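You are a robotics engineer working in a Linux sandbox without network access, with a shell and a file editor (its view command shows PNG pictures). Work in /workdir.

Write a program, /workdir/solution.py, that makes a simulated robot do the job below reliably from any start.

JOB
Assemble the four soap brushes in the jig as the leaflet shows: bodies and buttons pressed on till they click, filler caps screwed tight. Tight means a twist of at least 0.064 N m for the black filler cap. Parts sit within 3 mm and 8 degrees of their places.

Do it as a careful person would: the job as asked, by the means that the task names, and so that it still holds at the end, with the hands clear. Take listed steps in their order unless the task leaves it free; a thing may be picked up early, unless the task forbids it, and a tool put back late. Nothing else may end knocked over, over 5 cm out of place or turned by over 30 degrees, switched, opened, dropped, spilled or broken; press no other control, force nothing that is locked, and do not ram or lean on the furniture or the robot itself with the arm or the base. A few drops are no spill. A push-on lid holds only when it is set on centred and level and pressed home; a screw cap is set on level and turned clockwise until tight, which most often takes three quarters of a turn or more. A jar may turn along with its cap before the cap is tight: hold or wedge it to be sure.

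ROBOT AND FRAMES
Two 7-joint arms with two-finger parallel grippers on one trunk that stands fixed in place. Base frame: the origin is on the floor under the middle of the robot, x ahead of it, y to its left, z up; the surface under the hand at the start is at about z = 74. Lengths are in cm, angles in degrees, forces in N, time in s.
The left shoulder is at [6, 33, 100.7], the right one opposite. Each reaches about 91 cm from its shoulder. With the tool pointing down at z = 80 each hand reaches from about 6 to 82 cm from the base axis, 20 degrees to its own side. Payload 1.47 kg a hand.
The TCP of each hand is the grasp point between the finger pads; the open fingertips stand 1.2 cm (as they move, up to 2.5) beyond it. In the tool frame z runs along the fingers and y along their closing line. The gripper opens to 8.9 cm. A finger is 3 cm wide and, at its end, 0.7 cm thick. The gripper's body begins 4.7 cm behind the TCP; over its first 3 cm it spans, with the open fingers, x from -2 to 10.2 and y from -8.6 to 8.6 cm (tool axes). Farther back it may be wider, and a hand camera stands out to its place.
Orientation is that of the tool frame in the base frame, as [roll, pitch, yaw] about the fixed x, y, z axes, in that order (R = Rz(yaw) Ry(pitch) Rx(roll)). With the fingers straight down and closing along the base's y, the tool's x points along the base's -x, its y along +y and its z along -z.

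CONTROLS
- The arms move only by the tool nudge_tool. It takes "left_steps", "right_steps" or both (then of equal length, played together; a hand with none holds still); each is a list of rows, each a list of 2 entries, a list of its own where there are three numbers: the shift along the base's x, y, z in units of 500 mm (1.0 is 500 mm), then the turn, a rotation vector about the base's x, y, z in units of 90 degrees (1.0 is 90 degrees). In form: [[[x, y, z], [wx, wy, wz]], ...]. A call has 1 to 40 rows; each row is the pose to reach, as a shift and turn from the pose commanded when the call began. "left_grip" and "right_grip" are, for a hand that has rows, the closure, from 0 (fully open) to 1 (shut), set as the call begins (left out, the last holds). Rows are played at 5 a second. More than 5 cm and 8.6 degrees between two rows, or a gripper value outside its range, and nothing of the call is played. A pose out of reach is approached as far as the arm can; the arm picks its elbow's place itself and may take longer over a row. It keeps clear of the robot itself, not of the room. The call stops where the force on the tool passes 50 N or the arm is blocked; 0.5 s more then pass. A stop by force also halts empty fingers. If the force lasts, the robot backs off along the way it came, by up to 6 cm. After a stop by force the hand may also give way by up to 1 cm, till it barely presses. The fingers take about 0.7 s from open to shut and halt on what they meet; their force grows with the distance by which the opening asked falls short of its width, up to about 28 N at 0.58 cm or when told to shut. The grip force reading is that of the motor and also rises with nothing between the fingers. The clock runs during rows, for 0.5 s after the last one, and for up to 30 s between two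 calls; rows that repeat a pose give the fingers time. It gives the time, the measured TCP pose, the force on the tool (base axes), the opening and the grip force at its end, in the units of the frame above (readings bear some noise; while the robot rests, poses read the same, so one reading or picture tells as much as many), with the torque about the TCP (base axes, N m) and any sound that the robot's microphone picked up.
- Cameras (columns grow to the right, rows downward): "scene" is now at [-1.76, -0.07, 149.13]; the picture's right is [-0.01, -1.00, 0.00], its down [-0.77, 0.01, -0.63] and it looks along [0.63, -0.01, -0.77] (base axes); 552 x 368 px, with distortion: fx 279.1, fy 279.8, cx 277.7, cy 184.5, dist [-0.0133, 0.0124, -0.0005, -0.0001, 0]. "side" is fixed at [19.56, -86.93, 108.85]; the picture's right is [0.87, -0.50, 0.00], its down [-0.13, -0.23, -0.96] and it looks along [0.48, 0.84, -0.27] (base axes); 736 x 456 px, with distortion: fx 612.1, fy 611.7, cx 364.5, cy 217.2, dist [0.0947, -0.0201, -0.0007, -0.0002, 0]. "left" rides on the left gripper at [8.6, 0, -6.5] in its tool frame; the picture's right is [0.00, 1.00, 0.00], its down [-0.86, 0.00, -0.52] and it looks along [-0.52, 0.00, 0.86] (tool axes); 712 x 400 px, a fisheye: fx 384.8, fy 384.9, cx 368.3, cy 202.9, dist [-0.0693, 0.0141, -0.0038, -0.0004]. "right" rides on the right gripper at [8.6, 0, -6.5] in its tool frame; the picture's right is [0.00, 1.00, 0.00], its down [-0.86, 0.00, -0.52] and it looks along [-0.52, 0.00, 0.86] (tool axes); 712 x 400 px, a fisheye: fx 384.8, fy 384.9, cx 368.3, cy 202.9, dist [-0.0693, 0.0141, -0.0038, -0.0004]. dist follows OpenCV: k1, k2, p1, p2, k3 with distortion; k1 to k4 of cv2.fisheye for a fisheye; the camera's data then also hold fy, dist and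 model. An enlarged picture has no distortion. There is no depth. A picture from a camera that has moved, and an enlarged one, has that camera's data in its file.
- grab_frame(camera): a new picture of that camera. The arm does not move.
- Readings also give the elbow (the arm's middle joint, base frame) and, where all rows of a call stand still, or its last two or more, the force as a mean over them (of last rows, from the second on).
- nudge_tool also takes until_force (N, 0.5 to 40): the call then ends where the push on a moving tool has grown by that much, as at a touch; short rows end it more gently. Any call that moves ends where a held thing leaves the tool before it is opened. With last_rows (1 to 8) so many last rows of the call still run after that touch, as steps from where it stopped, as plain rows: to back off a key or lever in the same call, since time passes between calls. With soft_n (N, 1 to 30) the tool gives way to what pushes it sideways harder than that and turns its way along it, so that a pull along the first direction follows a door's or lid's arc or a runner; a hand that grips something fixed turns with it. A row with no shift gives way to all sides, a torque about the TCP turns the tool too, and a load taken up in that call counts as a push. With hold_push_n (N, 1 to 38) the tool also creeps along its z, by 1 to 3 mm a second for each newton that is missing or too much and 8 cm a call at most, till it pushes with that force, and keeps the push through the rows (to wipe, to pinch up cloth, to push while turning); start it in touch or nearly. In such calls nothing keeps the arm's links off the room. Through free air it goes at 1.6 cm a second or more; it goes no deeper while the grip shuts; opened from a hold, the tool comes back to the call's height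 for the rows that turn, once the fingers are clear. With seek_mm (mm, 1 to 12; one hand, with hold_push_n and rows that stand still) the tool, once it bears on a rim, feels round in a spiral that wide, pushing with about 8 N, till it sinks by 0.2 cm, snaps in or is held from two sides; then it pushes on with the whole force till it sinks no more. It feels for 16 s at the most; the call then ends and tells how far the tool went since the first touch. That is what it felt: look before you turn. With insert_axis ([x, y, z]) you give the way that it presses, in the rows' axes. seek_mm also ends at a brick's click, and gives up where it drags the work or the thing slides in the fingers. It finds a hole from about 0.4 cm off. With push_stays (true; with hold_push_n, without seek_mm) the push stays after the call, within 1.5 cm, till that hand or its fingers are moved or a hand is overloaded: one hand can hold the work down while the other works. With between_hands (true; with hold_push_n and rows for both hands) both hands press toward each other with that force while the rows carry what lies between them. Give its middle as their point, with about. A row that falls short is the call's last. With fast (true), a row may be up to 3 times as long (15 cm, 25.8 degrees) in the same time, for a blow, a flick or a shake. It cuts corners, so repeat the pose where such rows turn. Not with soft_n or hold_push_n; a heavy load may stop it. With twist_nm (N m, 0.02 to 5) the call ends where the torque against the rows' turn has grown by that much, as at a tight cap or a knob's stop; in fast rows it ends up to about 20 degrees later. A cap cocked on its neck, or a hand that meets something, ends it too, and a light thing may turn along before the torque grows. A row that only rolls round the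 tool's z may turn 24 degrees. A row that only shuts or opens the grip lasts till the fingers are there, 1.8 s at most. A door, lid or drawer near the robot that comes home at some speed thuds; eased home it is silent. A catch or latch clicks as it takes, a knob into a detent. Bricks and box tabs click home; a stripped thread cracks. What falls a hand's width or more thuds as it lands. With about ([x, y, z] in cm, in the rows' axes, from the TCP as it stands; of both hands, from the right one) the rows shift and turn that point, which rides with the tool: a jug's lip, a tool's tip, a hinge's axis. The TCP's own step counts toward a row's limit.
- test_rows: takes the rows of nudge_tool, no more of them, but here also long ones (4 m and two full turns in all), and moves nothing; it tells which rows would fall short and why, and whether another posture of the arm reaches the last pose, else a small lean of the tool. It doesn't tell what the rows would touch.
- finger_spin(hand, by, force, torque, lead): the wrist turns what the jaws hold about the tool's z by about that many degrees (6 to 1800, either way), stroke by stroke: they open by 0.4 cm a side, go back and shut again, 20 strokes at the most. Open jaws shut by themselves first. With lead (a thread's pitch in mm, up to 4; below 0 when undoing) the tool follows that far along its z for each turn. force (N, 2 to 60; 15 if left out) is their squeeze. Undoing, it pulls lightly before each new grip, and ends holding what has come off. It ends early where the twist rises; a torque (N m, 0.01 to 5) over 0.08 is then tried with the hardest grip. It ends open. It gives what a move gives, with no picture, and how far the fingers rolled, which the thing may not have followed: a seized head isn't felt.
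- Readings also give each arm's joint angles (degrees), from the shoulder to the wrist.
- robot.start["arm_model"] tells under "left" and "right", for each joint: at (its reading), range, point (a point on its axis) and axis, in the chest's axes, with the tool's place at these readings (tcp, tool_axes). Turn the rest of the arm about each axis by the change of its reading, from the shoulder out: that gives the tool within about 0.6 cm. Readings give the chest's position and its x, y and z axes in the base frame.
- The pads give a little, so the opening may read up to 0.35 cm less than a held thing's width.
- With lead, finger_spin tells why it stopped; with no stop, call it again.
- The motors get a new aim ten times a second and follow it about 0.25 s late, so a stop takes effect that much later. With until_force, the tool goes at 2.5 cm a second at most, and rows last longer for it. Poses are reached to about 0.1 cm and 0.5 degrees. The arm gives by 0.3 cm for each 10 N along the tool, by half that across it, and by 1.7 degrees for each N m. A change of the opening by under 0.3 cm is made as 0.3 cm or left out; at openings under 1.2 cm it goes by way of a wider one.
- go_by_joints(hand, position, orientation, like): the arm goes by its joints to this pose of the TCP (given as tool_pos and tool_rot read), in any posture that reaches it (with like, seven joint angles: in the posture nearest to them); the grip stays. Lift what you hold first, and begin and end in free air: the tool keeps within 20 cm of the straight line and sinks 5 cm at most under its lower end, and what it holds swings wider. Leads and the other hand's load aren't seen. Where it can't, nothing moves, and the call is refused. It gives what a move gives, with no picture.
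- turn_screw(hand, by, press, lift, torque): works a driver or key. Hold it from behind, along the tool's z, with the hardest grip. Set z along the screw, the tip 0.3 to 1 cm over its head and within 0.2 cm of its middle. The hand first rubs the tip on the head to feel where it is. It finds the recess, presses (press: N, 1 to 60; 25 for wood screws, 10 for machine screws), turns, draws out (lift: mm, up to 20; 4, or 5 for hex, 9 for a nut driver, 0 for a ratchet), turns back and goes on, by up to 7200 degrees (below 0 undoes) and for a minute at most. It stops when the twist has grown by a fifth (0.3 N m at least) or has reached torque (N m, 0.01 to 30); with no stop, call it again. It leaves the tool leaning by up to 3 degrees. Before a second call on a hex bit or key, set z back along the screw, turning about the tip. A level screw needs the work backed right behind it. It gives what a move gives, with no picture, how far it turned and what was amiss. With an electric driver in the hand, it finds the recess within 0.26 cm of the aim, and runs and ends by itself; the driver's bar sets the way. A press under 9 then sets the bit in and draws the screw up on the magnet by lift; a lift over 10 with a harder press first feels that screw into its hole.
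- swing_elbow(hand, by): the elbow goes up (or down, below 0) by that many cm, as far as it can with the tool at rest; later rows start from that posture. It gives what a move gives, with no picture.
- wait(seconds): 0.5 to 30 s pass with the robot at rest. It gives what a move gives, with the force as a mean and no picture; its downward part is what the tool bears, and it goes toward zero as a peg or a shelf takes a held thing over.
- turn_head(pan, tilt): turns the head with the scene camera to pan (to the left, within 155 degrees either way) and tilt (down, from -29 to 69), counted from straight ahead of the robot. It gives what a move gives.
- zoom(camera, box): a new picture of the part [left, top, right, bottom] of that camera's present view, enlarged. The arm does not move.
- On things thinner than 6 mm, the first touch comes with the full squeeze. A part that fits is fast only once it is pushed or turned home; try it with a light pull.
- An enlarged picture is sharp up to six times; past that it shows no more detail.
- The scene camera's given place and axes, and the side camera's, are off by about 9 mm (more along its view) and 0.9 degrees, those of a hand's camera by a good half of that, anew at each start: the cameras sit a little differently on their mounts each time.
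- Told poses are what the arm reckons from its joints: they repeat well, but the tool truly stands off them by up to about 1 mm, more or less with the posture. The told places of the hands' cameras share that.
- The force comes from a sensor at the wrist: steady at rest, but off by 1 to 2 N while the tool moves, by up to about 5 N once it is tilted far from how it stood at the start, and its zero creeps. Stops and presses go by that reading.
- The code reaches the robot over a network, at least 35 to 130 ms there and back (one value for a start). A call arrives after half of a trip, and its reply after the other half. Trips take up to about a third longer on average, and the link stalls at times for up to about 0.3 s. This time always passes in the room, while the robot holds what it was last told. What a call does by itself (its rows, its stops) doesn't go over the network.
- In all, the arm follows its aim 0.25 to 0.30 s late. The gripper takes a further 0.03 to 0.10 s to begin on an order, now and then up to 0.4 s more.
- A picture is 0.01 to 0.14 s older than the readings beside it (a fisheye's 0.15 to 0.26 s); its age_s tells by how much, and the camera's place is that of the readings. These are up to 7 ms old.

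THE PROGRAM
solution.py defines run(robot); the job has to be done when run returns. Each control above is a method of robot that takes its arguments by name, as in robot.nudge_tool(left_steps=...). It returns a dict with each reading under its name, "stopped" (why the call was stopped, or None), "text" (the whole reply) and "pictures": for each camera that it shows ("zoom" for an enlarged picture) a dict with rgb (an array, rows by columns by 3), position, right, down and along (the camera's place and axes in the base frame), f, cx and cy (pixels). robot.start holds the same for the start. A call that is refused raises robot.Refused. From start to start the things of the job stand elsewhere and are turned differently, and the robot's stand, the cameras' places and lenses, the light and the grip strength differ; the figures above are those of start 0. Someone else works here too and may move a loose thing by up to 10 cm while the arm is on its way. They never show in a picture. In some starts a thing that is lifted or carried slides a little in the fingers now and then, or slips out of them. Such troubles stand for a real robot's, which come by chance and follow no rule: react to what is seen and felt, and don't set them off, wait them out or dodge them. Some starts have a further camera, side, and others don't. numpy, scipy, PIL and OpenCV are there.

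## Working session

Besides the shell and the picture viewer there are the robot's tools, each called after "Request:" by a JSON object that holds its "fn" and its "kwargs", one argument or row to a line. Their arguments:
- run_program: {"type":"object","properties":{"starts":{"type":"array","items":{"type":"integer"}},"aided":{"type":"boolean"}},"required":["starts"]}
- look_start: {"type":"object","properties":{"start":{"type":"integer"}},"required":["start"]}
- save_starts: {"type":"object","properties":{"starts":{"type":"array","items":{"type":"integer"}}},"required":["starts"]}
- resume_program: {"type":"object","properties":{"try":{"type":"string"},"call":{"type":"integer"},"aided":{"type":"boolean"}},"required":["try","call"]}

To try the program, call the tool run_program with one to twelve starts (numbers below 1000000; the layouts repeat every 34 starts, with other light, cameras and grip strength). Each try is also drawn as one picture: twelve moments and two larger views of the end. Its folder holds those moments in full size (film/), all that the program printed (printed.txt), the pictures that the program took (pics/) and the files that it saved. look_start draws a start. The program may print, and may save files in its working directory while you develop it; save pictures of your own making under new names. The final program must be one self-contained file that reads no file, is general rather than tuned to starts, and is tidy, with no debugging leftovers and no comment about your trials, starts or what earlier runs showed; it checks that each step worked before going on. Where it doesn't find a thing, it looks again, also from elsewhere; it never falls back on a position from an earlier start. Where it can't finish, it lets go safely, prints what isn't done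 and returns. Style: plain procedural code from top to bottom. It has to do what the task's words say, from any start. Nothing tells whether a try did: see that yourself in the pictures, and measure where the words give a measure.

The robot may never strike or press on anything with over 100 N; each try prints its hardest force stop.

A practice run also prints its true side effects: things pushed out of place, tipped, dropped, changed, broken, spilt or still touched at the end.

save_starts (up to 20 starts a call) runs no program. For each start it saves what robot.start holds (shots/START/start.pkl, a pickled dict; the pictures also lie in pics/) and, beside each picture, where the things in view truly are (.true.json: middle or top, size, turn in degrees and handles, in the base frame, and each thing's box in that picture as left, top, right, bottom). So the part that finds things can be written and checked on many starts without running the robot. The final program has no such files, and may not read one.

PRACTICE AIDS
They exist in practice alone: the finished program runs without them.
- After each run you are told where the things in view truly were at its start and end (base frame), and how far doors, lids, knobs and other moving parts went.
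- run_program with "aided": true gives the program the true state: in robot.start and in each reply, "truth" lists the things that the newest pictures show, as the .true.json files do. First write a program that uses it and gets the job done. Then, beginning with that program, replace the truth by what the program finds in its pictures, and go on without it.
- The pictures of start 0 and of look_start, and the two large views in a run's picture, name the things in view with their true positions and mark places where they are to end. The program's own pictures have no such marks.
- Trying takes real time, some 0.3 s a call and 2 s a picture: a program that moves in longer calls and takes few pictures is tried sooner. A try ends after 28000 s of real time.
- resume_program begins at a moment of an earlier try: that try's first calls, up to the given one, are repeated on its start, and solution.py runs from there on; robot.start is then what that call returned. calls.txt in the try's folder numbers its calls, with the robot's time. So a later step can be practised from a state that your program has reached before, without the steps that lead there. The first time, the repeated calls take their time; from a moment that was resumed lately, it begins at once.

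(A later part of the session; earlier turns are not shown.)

```bash
cd /workdir; cat src/30_space.py src/35_shapes.py
```

```text
# ---------------------------------------------------------------- room to move

def box_corners(xs, ys, zs):
    return np.array([[x, y, z] for x in xs for y in ys for z in zs], float)


def disc_corners(radius, zs, x=0.0, y=0.0):
    angles = np.radians(np.arange(0, 360, 30))
    return np.array([[x + radius * np.cos(a), y + radius * np.sin(a), z] for a in angles for z in zs])


MAT_Z, FLOOR_Z = MAT_HEIGHT - PLATE_HEIGHT, -PLATE_HEIGHT
MAT = box_corners((-6.2, 17.2), (-42, 42), (FLOOR_Z, MAT_Z))
PLATE = box_corners((-4.4, 15.4), (-13.7, 13.7), (MAT_Z, 0))
FENCES = [box_corners((-5.1, 16.1), (-5, 5), (MAT_Z, -0.3)), box_corners((0.5, 10.5), (-14.4, 14.4), (MAT_Z, -0.3))]
POCKETS = [box_corners((-2.78, 2.78), (y - 1.98, y + 1.98), (0, 1.05)) for y in STATION_Y]
CRADLES = [box_corners((10.3, 12.1), (y - 2.1, y + 2.1), (0, 3.25)) for y in STATION_Y]
HOLDERS = [disc_corners(0.95, (MAT_Z, MAT_Z + 0.45), 6.5, -19.4 - 5.8 * index) for index in range(4)]
BINS = [box_corners((20.5, 46), (26, 60), (FLOOR_Z, 8.5)), box_corners((-10, 18), (46, 66), (FLOOR_Z, 4.5))]
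BLOCKS = {
    "pad": [box_corners((-2.3, 2.3), (-1.5, 1.5), (0, 2.2)), disc_corners(0.6, (2.2, 2.6))],
    "body": [box_corners((-2.7, 3), (-1.72, 1.72), (0, 2)), box_corners((3, 13.35), (-1.5, 1.5), (0, 2)),
             disc_corners(0.7, (2, 2.8), NECK_X)],
    "plunger": [disc_corners(0.6, (0, 2.4))],
    "button": [disc_corners(1.1, (0, 1.3))],
    "cap": [disc_corners(1.1, (0, 1.4))],
}
MIDDLE = {"pad": np.array([0, 0, 1.85]), "body": np.array([5.3, 0, 1.0]), "plunger": np.array([0, 0, 1.2]),
          "button": np.array([0, 0, 0.65]), "cap": np.array([0, 0, 0.7])}
PARKED = {hand: pose_of([34, 1.45 * SHOULDER[hand][1], 103], tool_rotation(0, 10)) for hand in HANDS}
READY = {hand: pose_of([60, 0.75 * SHOULDER[hand][1], 94], tool_rotation(0)) for hand in HANDS}
EASY_LIMITS, LOADED_LIMITS = (110, 85, 125, 165), (140, 140, 140, 168)
MAP_CELL, MAP_CORNER, MAP_SIZE = 0.1, np.array([-45.0, -75.0]), (920, 1500)


def map_cells(points):
    bench = state["bench"]
    flat = (points[..., :2] - bench[:2, 3]) @ bench[:2, :2]
    return np.clip(np.rint((flat - MAP_CORNER) / MAP_CELL), 0, np.array(MAP_SIZE) - 1).astype(np.int32)


def height_map(blocks):
    """Heights above the floor of the table with convex blocks standing on it."""
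    heights = np.full(MAP_SIZE, state["bench"][2, 3] + FLOOR_Z, np.float32)
    for block in sorted(blocks, key=lambda corners: corners[:, 2].max()):
        hull = cv2.convexHull(np.ascontiguousarray(map_cells(block)[:, ::-1]))
        cv2.fillConvexPoly(heights, hull, float(block[:, 2].max()))
    return heights


def height_at(heights, points):
    cells = map_cells(points)
    return heights[cells[..., 0], cells[..., 1]]


def middle_of(part):
    return carried(part["pose"], MIDDLE[part["kind"]])


def blocks_of(part):
    return [carried(part["pose"], block) for block in BLOCKS[part["kind"]]]


def leaflet_blocks():
    """The leaflet that leans behind the jig, as a flight of steps."""
    return [box_corners((25 + 0.42 * rise, 46), (state["leaflet end"], 27), (FLOOR_Z, FLOOR_Z + rise + 1.5))
            for rise in np.arange(0, 28, 1.5)]


def obstacles(*ignored):
    """Height maps of all but the ignored parts, widened by a narrow, a middling and a wide margin."""
    blocks = [carried(state["bench"], block)
              for block in [MAT, PLATE] + FENCES + POCKETS + CRADLES + HOLDERS + BINS + leaflet_blocks()]
    for part in state["parts"]:
        if not any(part is other for other in ignored):
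            blocks += blocks_of(part)
    heights = height_map(blocks)
    return [cv2.dilate(heights, cv2.getStructuringElement(cv2.MORPH_ELLIPSE, (size, size))) for size in (3, 9, 17)]


def finger_points(narrow, wide):
    """The outside of both fingers as they move between two openings, in the tool's frame."""
    tip, points = fingertip(narrow), []
    for side in (-1, 1):
        for y in np.linspace(narrow / 2, wide / 2 + 0.72, 3):
            points += [[x, side * y, tip] for x in np.linspace(-1.5, 1.5, 7)]
            points += [[x, side * y, tip - back] for x in (-1.5, 1.5) for back in (0.6, 1.2, 2, 3)]
        points += [[x, side * (wide / 2 + 1.45), tip - back] for x in (-1.3, -0.45, 0.45, 1.3) for back in (0.95, 2.4)]
    return np.array(points)


def hand_points(wide):
    """The outside of the knuckles, the gripper's body, the camera and the wrist, in the tool's frame."""
    points = [[x, y, z] for z, out in ((-1.2, 2.7), (-3, 4.2)) for x in (-1.9, 1.9)
              for y in np.linspace(-wide / 2 - out, wide / 2 + out, 7)]
    points += [[x, y, z] for z in (-4.7, -7.7) for x in (-2, 2) for y in np.linspace(-1, 1, 9) * (4.6 + wide / 2)]
    points += [[x, y, z] for z in (-4.7, -8) for x in (6, 10.2) for y in (-3, -1, 1, 3)]
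    points += [[-5.9, y, z] for y in (-1.8, 1.8) for z in (-8, -12)]
    return np.vstack([points, disc_corners(3.9, (-9, -12)), disc_corners(5.5, (-15,)), disc_corners(6.5, (-20,))])


def clearance(poses, points, heights):
    """How far the lowest of the points stays above the map at each pose."""
    placed = carried(poses, points)
    return np.min(placed[..., 2] - height_at(heights, placed), axis=-1)


def stretch(hand, poses):
    """Distance from the shoulder to the wrist, which is 64.9 when the arm is straight."""
    to_shoulder = SHOULDER[hand] - carried(poses, [0, 0, -24.7])
    along = np.sum(to_shoulder * poses[..., :3, 2], axis=-1)
    return np.hypot(along, np.sqrt(np.sum(to_shoulder ** 2, axis=-1) - along ** 2) - 7.6)


def strain(hand, poses):
    """How awkward poses are for an arm; infinite where it should not go."""
    length = stretch(hand, poses)
    outward = poses[..., :3, 3] - SHOULDER[hand]
    wind = np.abs(wrap(heading(poses[..., :3, 0] + poses[..., :3, 2] * poses[..., 2:3, 0]) - heading(outward)))
    lean = angle_between(poses[..., :3, 2], -UP)
    across = heading(outward) * (1 if hand == "right" else -1)
    cost = (3 * ramp(length, 61, 64.3) ** 2 + ramp(length, 36, 26) + 3 * ramp(length, 26, 15) + (wind / 110) ** 2
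            + (lean / 40) ** 2 + 2 * ramp(wind, 125, 155) + 3 * ramp(across, 40, 70))
    forward = np.abs(wrap(heading(poses[..., :3, 2]) - heading(outward))) < 45
    most_wind = np.maximum(np.interp(lean, [25, 45], [155, 60]), 115 * forward)
    return np.where((length < 64.3) & (length > 15.5) & (wind < most_wind) & (lean < 57), cost, np.inf)


def pass_over(hand, goal, width=None, load=None, settle=0):
    """Goes to a pose, over whatever lies between. The load is the part in the hand."""
    start, opening = state["aim"][hand], max(float(reading(hand, "width")), width or 0)
    points = [finger_points(0, opening), hand_points(opening)]
    if load:
        points += [carried(load["grasp"], block) for block in BLOCKS[load["kind"]]]
    way = np.array(between(hand, start, goal, step=0.7))
    way = np.array([step for pair in zip([start, *way], way) for step in between(hand, *pair, step=0.35)])
    heights = obstacles(load)[2]
    if np.linalg.norm(goal[:2, 3] - start[:2, 3]) > 5:
        heights = np.maximum(heights, state["bench"][2, 3] + MAT_Z + 2.2)
    lack = 1.2 - clearance(way, np.vstack(points), heights)
    height = np.max(np.where(lack > 0, way[:, 2, 3] + lack, 0))
    corners = [shifted(pose, UP * (height - pose[2, 3])) for pose in (start, goal) if height > pose[2, 3] + 0.2]
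    return move(hand, *corners, goal, width=width, settle=settle)


def park(load=None):
    """Takes the busy hand to its side of the table, out of the other's way and of the head's view."""
    hand, state["busy"] = state["busy"], None
    if hand:
        pass_over(hand, (PARKED if wound_up(hand, EASY_LIMITS) else READY)[hand], load=load)
        swing_to(hand, PARKED[hand])


def travel(hand, goal, width=None, load=None, settle=1):
    """Gives a hand its turn and takes it to a pose; once more from its parking place if the arm winds itself up."""
    for last in (False, True):
        if state["busy"] != hand:
            park()
            swing_to(hand, READY[hand])
            state["busy"] = hand
        stopped = pass_over(hand, goal, width, load, settle)
        if last or not wound_up(hand, LOADED_LIMITS if load else EASY_LIMITS):
            return stopped
        log("WOUND UP", hand, bool(load), goal[:3, 3], reading(hand, "joint angles"))
        park(load)


def eye_pose(point, yaw, tilt, distance, above):
    """The tool pose that has a point so many degrees above the middle of the hand's picture."""
    rotation = tool_rotation(yaw, tilt)
    sight = rotation @ CAMERA_MOUNT[:3, :3] @ turn("x", above)[:, 2]
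    return pose_of(point - sight * distance - rotation @ CAMERA_MOUNT[:3, 3], rotation)


def viewpoint(hand, point, distance, earlier=()):
    """A clear pose to look at a point from, at an angle to the earlier views."""
    bearing = heading(point - SHOULDER[hand])
    poses = np.array([eye_pose(point, bearing + yaw, tilt, distance, above) for yaw in range(-75, 76, 15)
                      for tilt in range(0, 46, 9) for above in (-8, 0, 8, 15)])
    sights = unit(carried(poses, CAMERA_MOUNT[:3, 3]) - point)
    points = np.vstack([finger_points(FULL_OPENING, FULL_OPENING), hand_points(FULL_OPENING)])
    heights = np.maximum(obstacles()[2], state["bench"][2, 3] + MAT_Z + 2)
    cost = strain(hand, poses) + ((angle_between(sights, UP) - 27) / 12) ** 2
    cost += np.where(clearance(poses, points, heights) < 1.5, np.inf, 0) + 3 * ramp(stretch(hand, poses), 60, 63)
    lines = point + sights[:, None] * np.arange(3.0, 12.0, 0.5)[:, None]
    cost += 5 * np.any(lines[..., 2] < height_at(heights, lines), axis=1)
    for view in earlier:
        cost += 6 * ramp(angle_between(sights, unit(view["pose"][:3, 3] - point)), 36, 0)
    return poses[np.argmin(cost)] if np.isfinite(cost.min()) else None


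def looking_hand(point, distance):
    """The nearer of the hands that can look at a point; the busy one is favoured."""
    return min(HANDS, key=lambda hand: (viewpoint(hand, point, distance) is None,
                                        np.linalg.norm(point - SHOULDER[hand]) - 4 * (hand == state["busy"])))


def look(hand, point, radius, distance, earlier=()):
    """An enlarged picture of a place from a new viewpoint, or None if there is no such viewpoint."""
    pose = viewpoint(hand, point, distance, earlier)
    if pose is None:
        return None
    travel(hand, pose, width=FULL_OPENING, settle=2)
    return take(hand, around(point, radius))


# ---------------------------------------------------------------- the parts' edges
# Edges are a table with one row for each bit of edge: its point, its direction, the normals of the
# two faces that meet there, its weight if both faces are seen, and its weight if only one is.

def circle(radius, x=0.0):
    angles = np.radians(np.arange(0, 360, 10))
    return np.column_stack([x + radius * np.cos(angles), radius * np.sin(angles), 0 * angles])


def mirrored(half):
    """A closed outline from the corners of its half on the +y side, listed from +x to -x."""
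    return np.array([[x, y, 0] for x, y in half] + [[x, -y, 0] for x, y in half[::-1]], float)


def rim(outline, inset, z, slopes, crease=1.0, silhouette=1.0):
    """A level edge round an outline. The slopes are the elevations of its faces' normals."""
    rows = []
    for start, end in zip(outline, np.roll(outline, -1, 0)):
        length, along = np.linalg.norm(end - start), unit(end - start)
        outward, count = np.cross(along, UP), int(length / 0.25) + 1
        faces = [np.cos(slope) * outward + np.sin(slope) * UP for slope in np.radians(slopes)]
        for share in (np.arange(count) + 0.5) / count:
            point = start + (end - start) * share - inset * outward + z * UP
            rows.append([*point, *along, *faces[0], *faces[1], crease * length / count, silhouette * length / count])
    return np.array(rows)


def flank(outline, low, high):
    """The upright edges at an outline's corners; they count where they are part of the silhouette."""
    outward = np.cross(unit(np.roll(outline, -1, 0) - outline), UP)
    count = int((high - low) / 0.15) + 1
    return np.array([[*(corner + (low + (high - low) * share) * UP), *UP, *before, *after, 0, (high - low) / count]
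                     for corner, before, after in zip(outline, np.roll(outward, 1, 0), outward)
                     for share in (np.arange(count) + 0.5) / count])


def drum(outline, low, high, bevels, crease):
    """An upright prism with a bevel at its lower and at its upper edge."""
    foot, top = bevels
    return np.vstack([rim(outline, foot, low, (-90, -45), crease), rim(outline, 0, low + foot, (-45, 0), 0),
                      flank(outline, low + foot, high - top),
                      rim(outline, 0, high - top, (0, 45), crease), rim(outline, top, high, (45, 90), crease)])


def slab(outline, xs, zs):
    """The corners of the piece of an upright prism that lies within xs."""
    return np.array([[x, y, z] for x, y, _ in outline if xs[0] <= x <= xs[1] for z in zs])


PAD_OUTLINE = mirrored([(2.29, 1.38), (2.17, 1.5), (-2.17, 1.5), (-2.29, 1.38)])
BODY_OUTLINE = mirrored([(13.4, 0.45), (13.1, 1.15), (12.2, 1.5), (9.0, 1.5), (6.0, 1.3), (3.6, 1.35), (1.85, 1.7),
                         (-1.7, 1.7), (-2.45, 1.2), (-2.7, 0.3)])
WINDOW_OUTLINE = mirrored([(9.25, 0.45), (8.9, 0.8), (4.85, 0.8), (4.5, 0.45)])
EDGES = {
    "pad": np.vstack([drum(PAD_OUTLINE, 1.53, 2.18, (0.1, 0.1), 0.02), rim(circle(0.43), 0, 2.6, (90, 90), 0.5),
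                      rim(PAD_OUTLINE, 0.17, 1.53, (-90, 0), 0.6, 0)]),
    "body": np.vstack([drum(BODY_OUTLINE, 0, 1.98, (0.1, 0.06), 0.05), rim(WINDOW_OUTLINE, 0, 2.0, (90, 90), 0.3),
                       rim(circle(0.68), 0, 2.0, (90, 90), 1.0), rim(circle(0.68), 0, 0, (-90, -90), 1.0),
                       rim(circle(0.41, NECK_X), 0, 2.8, (90, 90), 3.0)]),
    "plunger": np.vstack([drum(circle(0.6), 0, 2.4, (0.12, 0.08), 0.4)]
                         + [rim(circle(0.6), 0, z, (0, 0), 0.3) for z in (0.6, 0.75)]),
    "button": np.vstack([drum(circle(1.1), 0, 1.28, (0.04, 0.04), 0.1), rim(circle(0.65), 0, 0, (-90, -90), 1.5)]),
    "cap": np.vstack([drum(circle(1.08), 0, 1.39, (0.02, 0.03), 0.2), rim(circle(0.71), 0, 0, (-90, -90), 1.5)]),
}
COLOURED = {
    "pad": [slab(PAD_OUTLINE, (-3, 3), (1.55, 2.16)), disc_corners(0.52, (2.2, 2.6))],
    "body": [slab(BODY_OUTLINE, xs, (0, 2)) for xs in ((-3, 1.85), (1.85, 3.6), (3.6, 6), (6, 14))]
    + [disc_corners(0.7, (2, 2.8), NECK_X)],
}
BRISTLES = np.vstack([box_corners((-2.2, 2.2), (-1.42, 1.42), (0.05,)),
                      box_corners((-2.08, 2.08), (-1.29, 1.29), (1.5,))])


def model_of(kind, colour, xs=(-9, 99), above=-1.0):
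    """What the fit needs to know of a part, or of the piece of it within xs and above a height."""
    edges = EDGES[kind]
    edges = edges[(edges[:, 0] > xs[0]) & (edges[:, 0] < xs[1]) & (edges[:, 2] > above)]
    low, high = edges[:, :3].min(0), edges[:, :3].max(0)
    return {"kind": kind, "colour": colour, "edges": edges, "coloured": [],
            "middle": (low + high) / 2, "size": np.linalg.norm(high - low)}


# ---------------------------------------------------------------- fitting edges to pictures

AREA_WEIGHT = 2.0


def magnification(view, points):
    """Pixels for each cm at the points."""
    return view["focal"][0] / ((points - view["pose"][:3, 3]) @ view["pose"][:3, 2])


def hull_of(pixels):
    return cv2.convexHull(np.int32(np.rint(pixels * 16)))


def bristles_before(view, model, pose):
    """Whether a camera sees a pad from the side of its bristles, which then hide some of it."""
    return model["kind"] == "pad" and carried(inverse(pose), view["pose"][:3, 3])[2] < 1.5


def coloured_area(view, model, pose, corner, scale, shape):
    """Where a part's own colour would show, in a scaled picture that begins at a corner."""
    area = np.zeros(shape, np.uint8)
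    layers = [(block, 1) for block in model["coloured"]] + [(BRISTLES, 0)] * int(bristles_before(view, model, pose))
    for block, value in layers:
        cv2.fillConvexPoly(area, hull_of((project(view, carried(pose, block)) - corner) * scale), value, shift=4)
    return area


def visible_edges(view, model, pose):
    """The points, pixels, normals in the picture and weights of the bits of edge that a camera sees."""
    edges = model["edges"]
    sight = carried(inverse(pose), view["pose"][:3, 3]) - edges[:, :3]
    facing = sum(np.sum(edges[:, start:start + 3] * sight, axis=1) > 0 for start in (6, 9))
    weights = np.choose(facing, [0, edges[:, 13], edges[:, 12]])
    if bristles_before(view, model, pose):
        hull = hull_of(project(view, carried(pose, BRISTLES)))
        weights = weights * [1.0 if cv2.pointPolygonTest(hull, tuple(pixel), False) < 0 else 1e-6
                             for pixel in 16 * project(view, carried(pose, edges[:, :3]))]
    edges, weights = edges[weights > 0], weights[weights > 0]
    points = carried(pose, edges[:, :3])
    pixels = project(view, points)
    along = project(view, points + 0.01 * edges[:, 3:6] @ pose[:3, :3].T) - pixels
    weights = weights * np.linalg.norm(along, axis=1) / (0.01 * magnification(view, points))
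    return points, pixels, unit(along[:, ::-1] * [1, -1]), weights


def features(view, point, colour):
    """The picture as smooth channels in which a change of colour counts more than one of brightness."""
    if view.get("features for") != colour:
        logs = np.log(blur(view["image"], max(0.012 * magnification(view, point), 0.8)) + 20)
        level, weight = logs.mean(-1, keepdims=True), 0.45 if colour in HUES else 0.85
        view.update({"features for": colour, "features": 2.9 * (logs - level) + weight * level})
    return view["features"]


def edge_field(view, point, colour, cell):
    """A small picture of how clearly edges run at each angle and of where the colour is, and its scale."""
    scale = 1 / (cell * magnification(view, point))
    fine = cv2.resize(features(view, point, colour), None, fx=2 * scale, fy=2 * scale, interpolation=cv2.INTER_AREA)
    down, right = np.gradient(fine, axis=(0, 1))
    double = np.stack([np.sum(right ** 2 - down ** 2, -1), np.sum(2 * right * down, -1)], -1)
    field = double / (np.linalg.norm(double, axis=-1, keepdims=True) + 0.045 ** 2)
    mask = colour_mask(cv2.resize(view["image"], field.shape[1::-1], interpolation=cv2.INTER_AREA), colour)
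    field *= cv2.dilate(np.float32(mask), np.ones((7, 7)))[..., None]
    field = np.dstack([blur(field, 1.6), np.float32(mask) - 0.5])
    return cv2.resize(field, None, fx=0.5, fy=0.5, interpolation=cv2.INTER_AREA), scale


def search_poses(views, model, rotations, middles, count, handicap=0.0):
    """The few poses, among these rotations and places of the model's middle, that best explain the pictures."""
    centre, cell = middles.mean((0, 1)), np.interp(model["size"], [4, 16], [0.07, 0.13])
    fields = [edge_field(view, centre, model["colour"], cell) for view in views]
    places = [(project(view, middles) + 0.5) * scale - 0.5 for view, (_, scale) in zip(views, fields)]
    found = []
    for rotation in rotations:
        score, pose = -handicap, pose_of(centre - rotation @ model["middle"], rotation)
        for view, (field, scale), place in zip(views, fields, places):
            _, pixels, normals, weights = visible_edges(view, model, pose)
            offsets = np.int32(np.rint((pixels - project(view, centre)) * scale)).clip(-150, 150)
            reach = int(np.abs(offsets).max(initial=1))
            template = np.zeros((2 * reach + 1, 2 * reach + 1, 3), np.float32)
            double = np.column_stack([normals[:, 0] ** 2 - normals[:, 1] ** 2, 2 * normals[:, 0] * normals[:, 1]])
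            np.add.at(template[..., :2], (offsets[:, 1] + reach, offsets[:, 0] + reach), double * weights[:, None])
            corner = project(view, centre) - reach / scale
            template[..., 2] = AREA_WEIGHT * cell ** 2 * coloured_area(view, model, pose, corner, scale, template.shape[:2])
            padded = cv2.copyMakeBorder(field, reach, reach, reach, reach, cv2.BORDER_CONSTANT)
            match = cv2.matchTemplate(padded, template, cv2.TM_CCORR)
            score = score + sample(match, place, cv2.BORDER_CONSTANT) - 0.15 * weights.sum()
        found.append((score.max(), shifted(pose, middles.reshape(-1, 3)[score.argmax()] - centre)))
    return [pose for _, pose in sorted(found, key=lambda entry: -entry[0])[:count]]


def edge_gaps(view, model, pose, reach):
    """For each visible bit of edge: how far off the nearest clear edge in the picture is, and how clear."""
    channels = features(view, carried(pose, model["middle"]), model["colour"])
    points, pixels, normals, weights = visible_edges(view, model, pose)
    offsets, zoom = np.linspace(-reach, reach, 41), magnification(view, points)[:, None, None]
    line = pixels[:, None] + normals[:, None] * offsets[:, None] * zoom
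    steps = [0.02 * zoom * direction[:, None] for direction in (normals, normals[:, ::-1] * [1, -1])]
    across, along = (np.linalg.norm(sample(channels, line + step) - sample(channels, line - step), axis=-1)
                     for step in steps)
    summit = (across >= np.roll(across, 1, 1)) & (across >= np.roll(across, -1, 1)) & (np.abs(offsets) < reach)
    clear = np.maximum(across - along, 0) * summit * in_picture(view, pixels)[:, None]
    nearest = np.argmax(np.sqrt(clear) * np.exp(-(offsets / reach) ** 2), axis=1)
    clear = clear[np.arange(len(points)), nearest]
    return points, normals / zoom[:, 0], weights, offsets[nearest], clear ** 2 / (clear ** 2 + 0.06 ** 2)


def refine_pose(views, model, pose, expected=None, spread=(3, 3, 3, 60, 60, 60), axes=np.eye(3)):
    """Moves a pose onto the edges in the pictures. Returns it with the matched and the whole length of edge.

    The spread tells by how much, along and about the axes, it is likely to differ from the expected pose.
    """
    expected, middle = pose if expected is None else expected, model["middle"]
    stiffness = 0.03 / np.array(spread)[:, None] * np.kron(np.eye(2), axes.T)
    for reach in (0.25, 0.25, 0.18, 0.18, 0.12, 0.12, 0.08, 0.06, 0.06, 0.06):
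        centre, rows, gaps, trust, whole = carried(pose, middle), [], [], [], 0.0
        for view in views:
            points, normals, weights, offsets, clear = edge_gaps(view, model, pose, reach)
            slopes = np.column_stack([np.sum((project(view, points + 0.01 * axis) - project(view, points)) * normals, 1)
                                      for axis in np.eye(3)]) / 0.01
            rows.append(np.hstack([slopes, np.radians(np.cross(points - centre, slopes))]))
            gaps.append(offsets)
            trust.append(weights * clear)
            whole += weights.sum()
        rows, gaps, trust = np.vstack(rows), np.concatenate(gaps), np.concatenate(trust)
        back = np.concatenate([carried(expected, middle) - centre, rotation_vector(expected[:3, :3] @ pose[:3, :3].T)])
        change = np.zeros(6)
        for _ in range(4):
            root = np.sqrt(trust / (1 + ((gaps - rows @ change) / (0.3 * reach)) ** 2))
            change = np.linalg.lstsq(np.vstack([rows * root[:, None], stiffness]),
                                     np.concatenate([gaps * root, stiffness @ back]), rcond=None)[0]
        rotation = turn(change[3:], 1) @ pose[:3, :3]
        pose = pose_of(centre + change[:3] - rotation @ middle, rotation)
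    return pose, np.sum(trust * np.exp(-(gaps / 0.05) ** 2)), whole


def lattice(centre, spans, step, axes=np.eye(3)):
    """Points round a centre, as an array with one row for each column of them."""
    ticks = [np.arange(-round(span / step), round(span / step) + 1) * step for span in spans]
    return centre + np.stack(np.meshgrid(*ticks), -1).reshape(-1, len(ticks[2]), 3) @ axes.T


def fit_near(view, model, expected, spans, spread, axes=np.eye(3), pitches=(0,)):
    """The pose near an expected one that a picture shows, and the share of the edges that match."""
    seen = in_picture(view, project(view, carried(expected, model["edges"][:, :3])))
    model = dict(model, edges=model["edges"][seen | ~seen.any()])
    rotations = [turn(axes[:, 1], pitch) @ expected[:3, :3] for pitch in pitches]
    middles = lattice(carried(expected, model["middle"]), spans, 0.07, axes)
    starts = [expected] + search_poses([view], model, rotations, middles, 2)
    pose, matched, whole = max((refine_pose([view], model, start, expected, spread, axes) for start in starts),
                               key=lambda fit: fit[1])
    return pose, matched / whole


def leanings(tilts, step):
    """Rotations that lean the z axis by these angles, in directions about a step apart."""
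    return [turn("z", yaw) @ turn("y", tilt) @ turn("z", -yaw) for tilt in tilts
            for yaw in np.linspace(0, 360, max(1, round(360 * np.sin(np.radians(tilt)) / step)), endpoint=False)]


def likely_rotations(kind):
    """The ways in which a part most often stands or lies."""
    if kind == "body":
        return [turn("z", yaw) @ turn("y", pitch) for yaw in range(0, 360, 3) for pitch in (-9, 0, 9)]
    if kind == "pad":
        return [lean @ turn("z", spin) for lean in leanings((0, 17, 34), 22) for spin in range(0, 180, 9)]
    return leanings(range(0, 181, 15), 15)


def toppled_rotations(kind, rough):
    """The ways in which a pad may lie after a fall, or a body that lies about along the x of a rough pose."""
    if kind == "pad":
        return [lean @ turn("z", spin) for lean in leanings(range(45, 181, 19), 22) for spin in range(0, 180, 18)]
    return [turn("z", heading(rough[:3, 0]) + end + yaw) @ turn("y", pitch) @ turn("x", roll) for end in (0, 180)
            for yaw in (-7, 0, 7) for pitch in range(-27, 28, 9) for roll in range(0, 360, 30)]


def likeness(views, model, pose):
    """How much the inside of a part's outline shows the part's colour."""
    inside = carried(pose, (model["edges"][::7, :3] + model["middle"]) / 2)
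    return np.mean([colour_mask(sample(view["image"], project(view, inside)[None]), model["colour"]) for view in views])


def colour_areas(view, model, pose, place):
    """In square cm at a place: the part's coloured area, how much of it shows the colour, and how much close round it."""
    cell = 0.06
    scale = 1 / (cell * magnification(view, place))
    mask = colour_mask(cv2.resize(view["image"], None, fx=scale, fy=scale, interpolation=cv2.INTER_AREA), model["colour"])
    area = coloured_area(view, model, pose, 0.5 / scale, scale, mask.shape)
    ring = cv2.dilate(area, np.ones((17, 17))) - cv2.dilate(area, np.ones((3, 3)))
    return np.array([area.sum(), np.sum(mask * area), np.sum(mask * ring)]) * cell ** 2


def taken(part, middles):
    """Whether other parts of the same colour are known to be at these places."""
    others = [middle_of(other) + along * other["pose"][:3, 0] for other in state["parts"]
              if other["measured"] and other["colour"] == part["colour"] and other is not part
              for along in (range(-7, 8) if other["kind"] == "body" else [0])]
    gaps = KDTree(np.reshape(others, (-1, 3))).query(middles, distance_upper_bound=2)[0]
    return gaps < (1.8 if part["kind"] == "pad" else 0.9)


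def judge_fit(views, part, model, pose):
    """The merit of a pose and the share of its edges that match. Each view may be a little off.

    The ends of a lying part are hard to tell apart, so it counts which way it was known to point.
    """
    fits = [refine_pose([view], model, pose, spread=(0.05, 0.05, 0.05, 0.3, 0.3, 0.3)) for view in views]
    matched, whole = sum(fit[1] for fit in fits), sum(fit[2] for fit in fits)
    sunk = ramp(-clearance(pose, np.vstack(BLOCKS[part["kind"]]), state["lowest ground"]), 0.35, 1.0)
    unlike = ramp(likeness(views, model, pose), 0.5, 0.2) if part["kind"] in ROUND else 0.0
    share = matched / whole - 0.4 * (sunk + unlike) - taken(part, carried(pose, MIDDLE[part["kind"]]))
    merit = (share - 0.45 + 0.05 * pose[:2, 2] @ part["pose"][:2, 2]) * whole
    if model["coloured"]:
        area, within, beside = sum(colour_areas(view, model, pose, middle_of(part)) for view in views)
        merit += AREA_WEIGHT * (within - area / 2)
        state["iou"] = within / (area + beside + 0.1)  # DEV
        share += np.interp(within / (area + beside + 0.1), [0, 0.6, 0.8], [-0.6, 0, 0.12])
    return merit, share


def fit_loose(views, part, slack):
    """The pose of a loose part within slack of its rough place, and the share of the edges that match."""
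    kind, fits = part["kind"], []
    model = dict(model_of(kind, part["colour"]), coloured=COLOURED.get(kind, []))
    middles = lattice(middle_of(part) + (0.35 * slack - 0.2) * UP, (slack, slack, 0.6 + 0.48 * slack), 0.08 + slack / 70)
    flip = pose_of(MIDDLE[kind], turn("x", 180)) @ pose_of(-MIDDLE[kind])
    rotations = likely_rotations(kind)
    for count in (5, 12):
        for pose in search_poses(views, model, rotations, middles, count, 9.0 * taken(part, middles)) + [part["pose"]]:
            for change in (np.eye(4), flip):
                pose = refine_pose(views, model, pose @ change)[0]
                fits.append((*judge_fit(views, part, model, pose), pose))
        merit, share, pose = max(fits, key=lambda fit: fit[0])
        log("   stage", count, merit, share, desc(pose))
        if kind in ROUND or share > 0.75 and angle_between(pose[:3, 2], UP) < 30:
            break
        rotations = toppled_rotations(kind, pose)
    return pose, share
```

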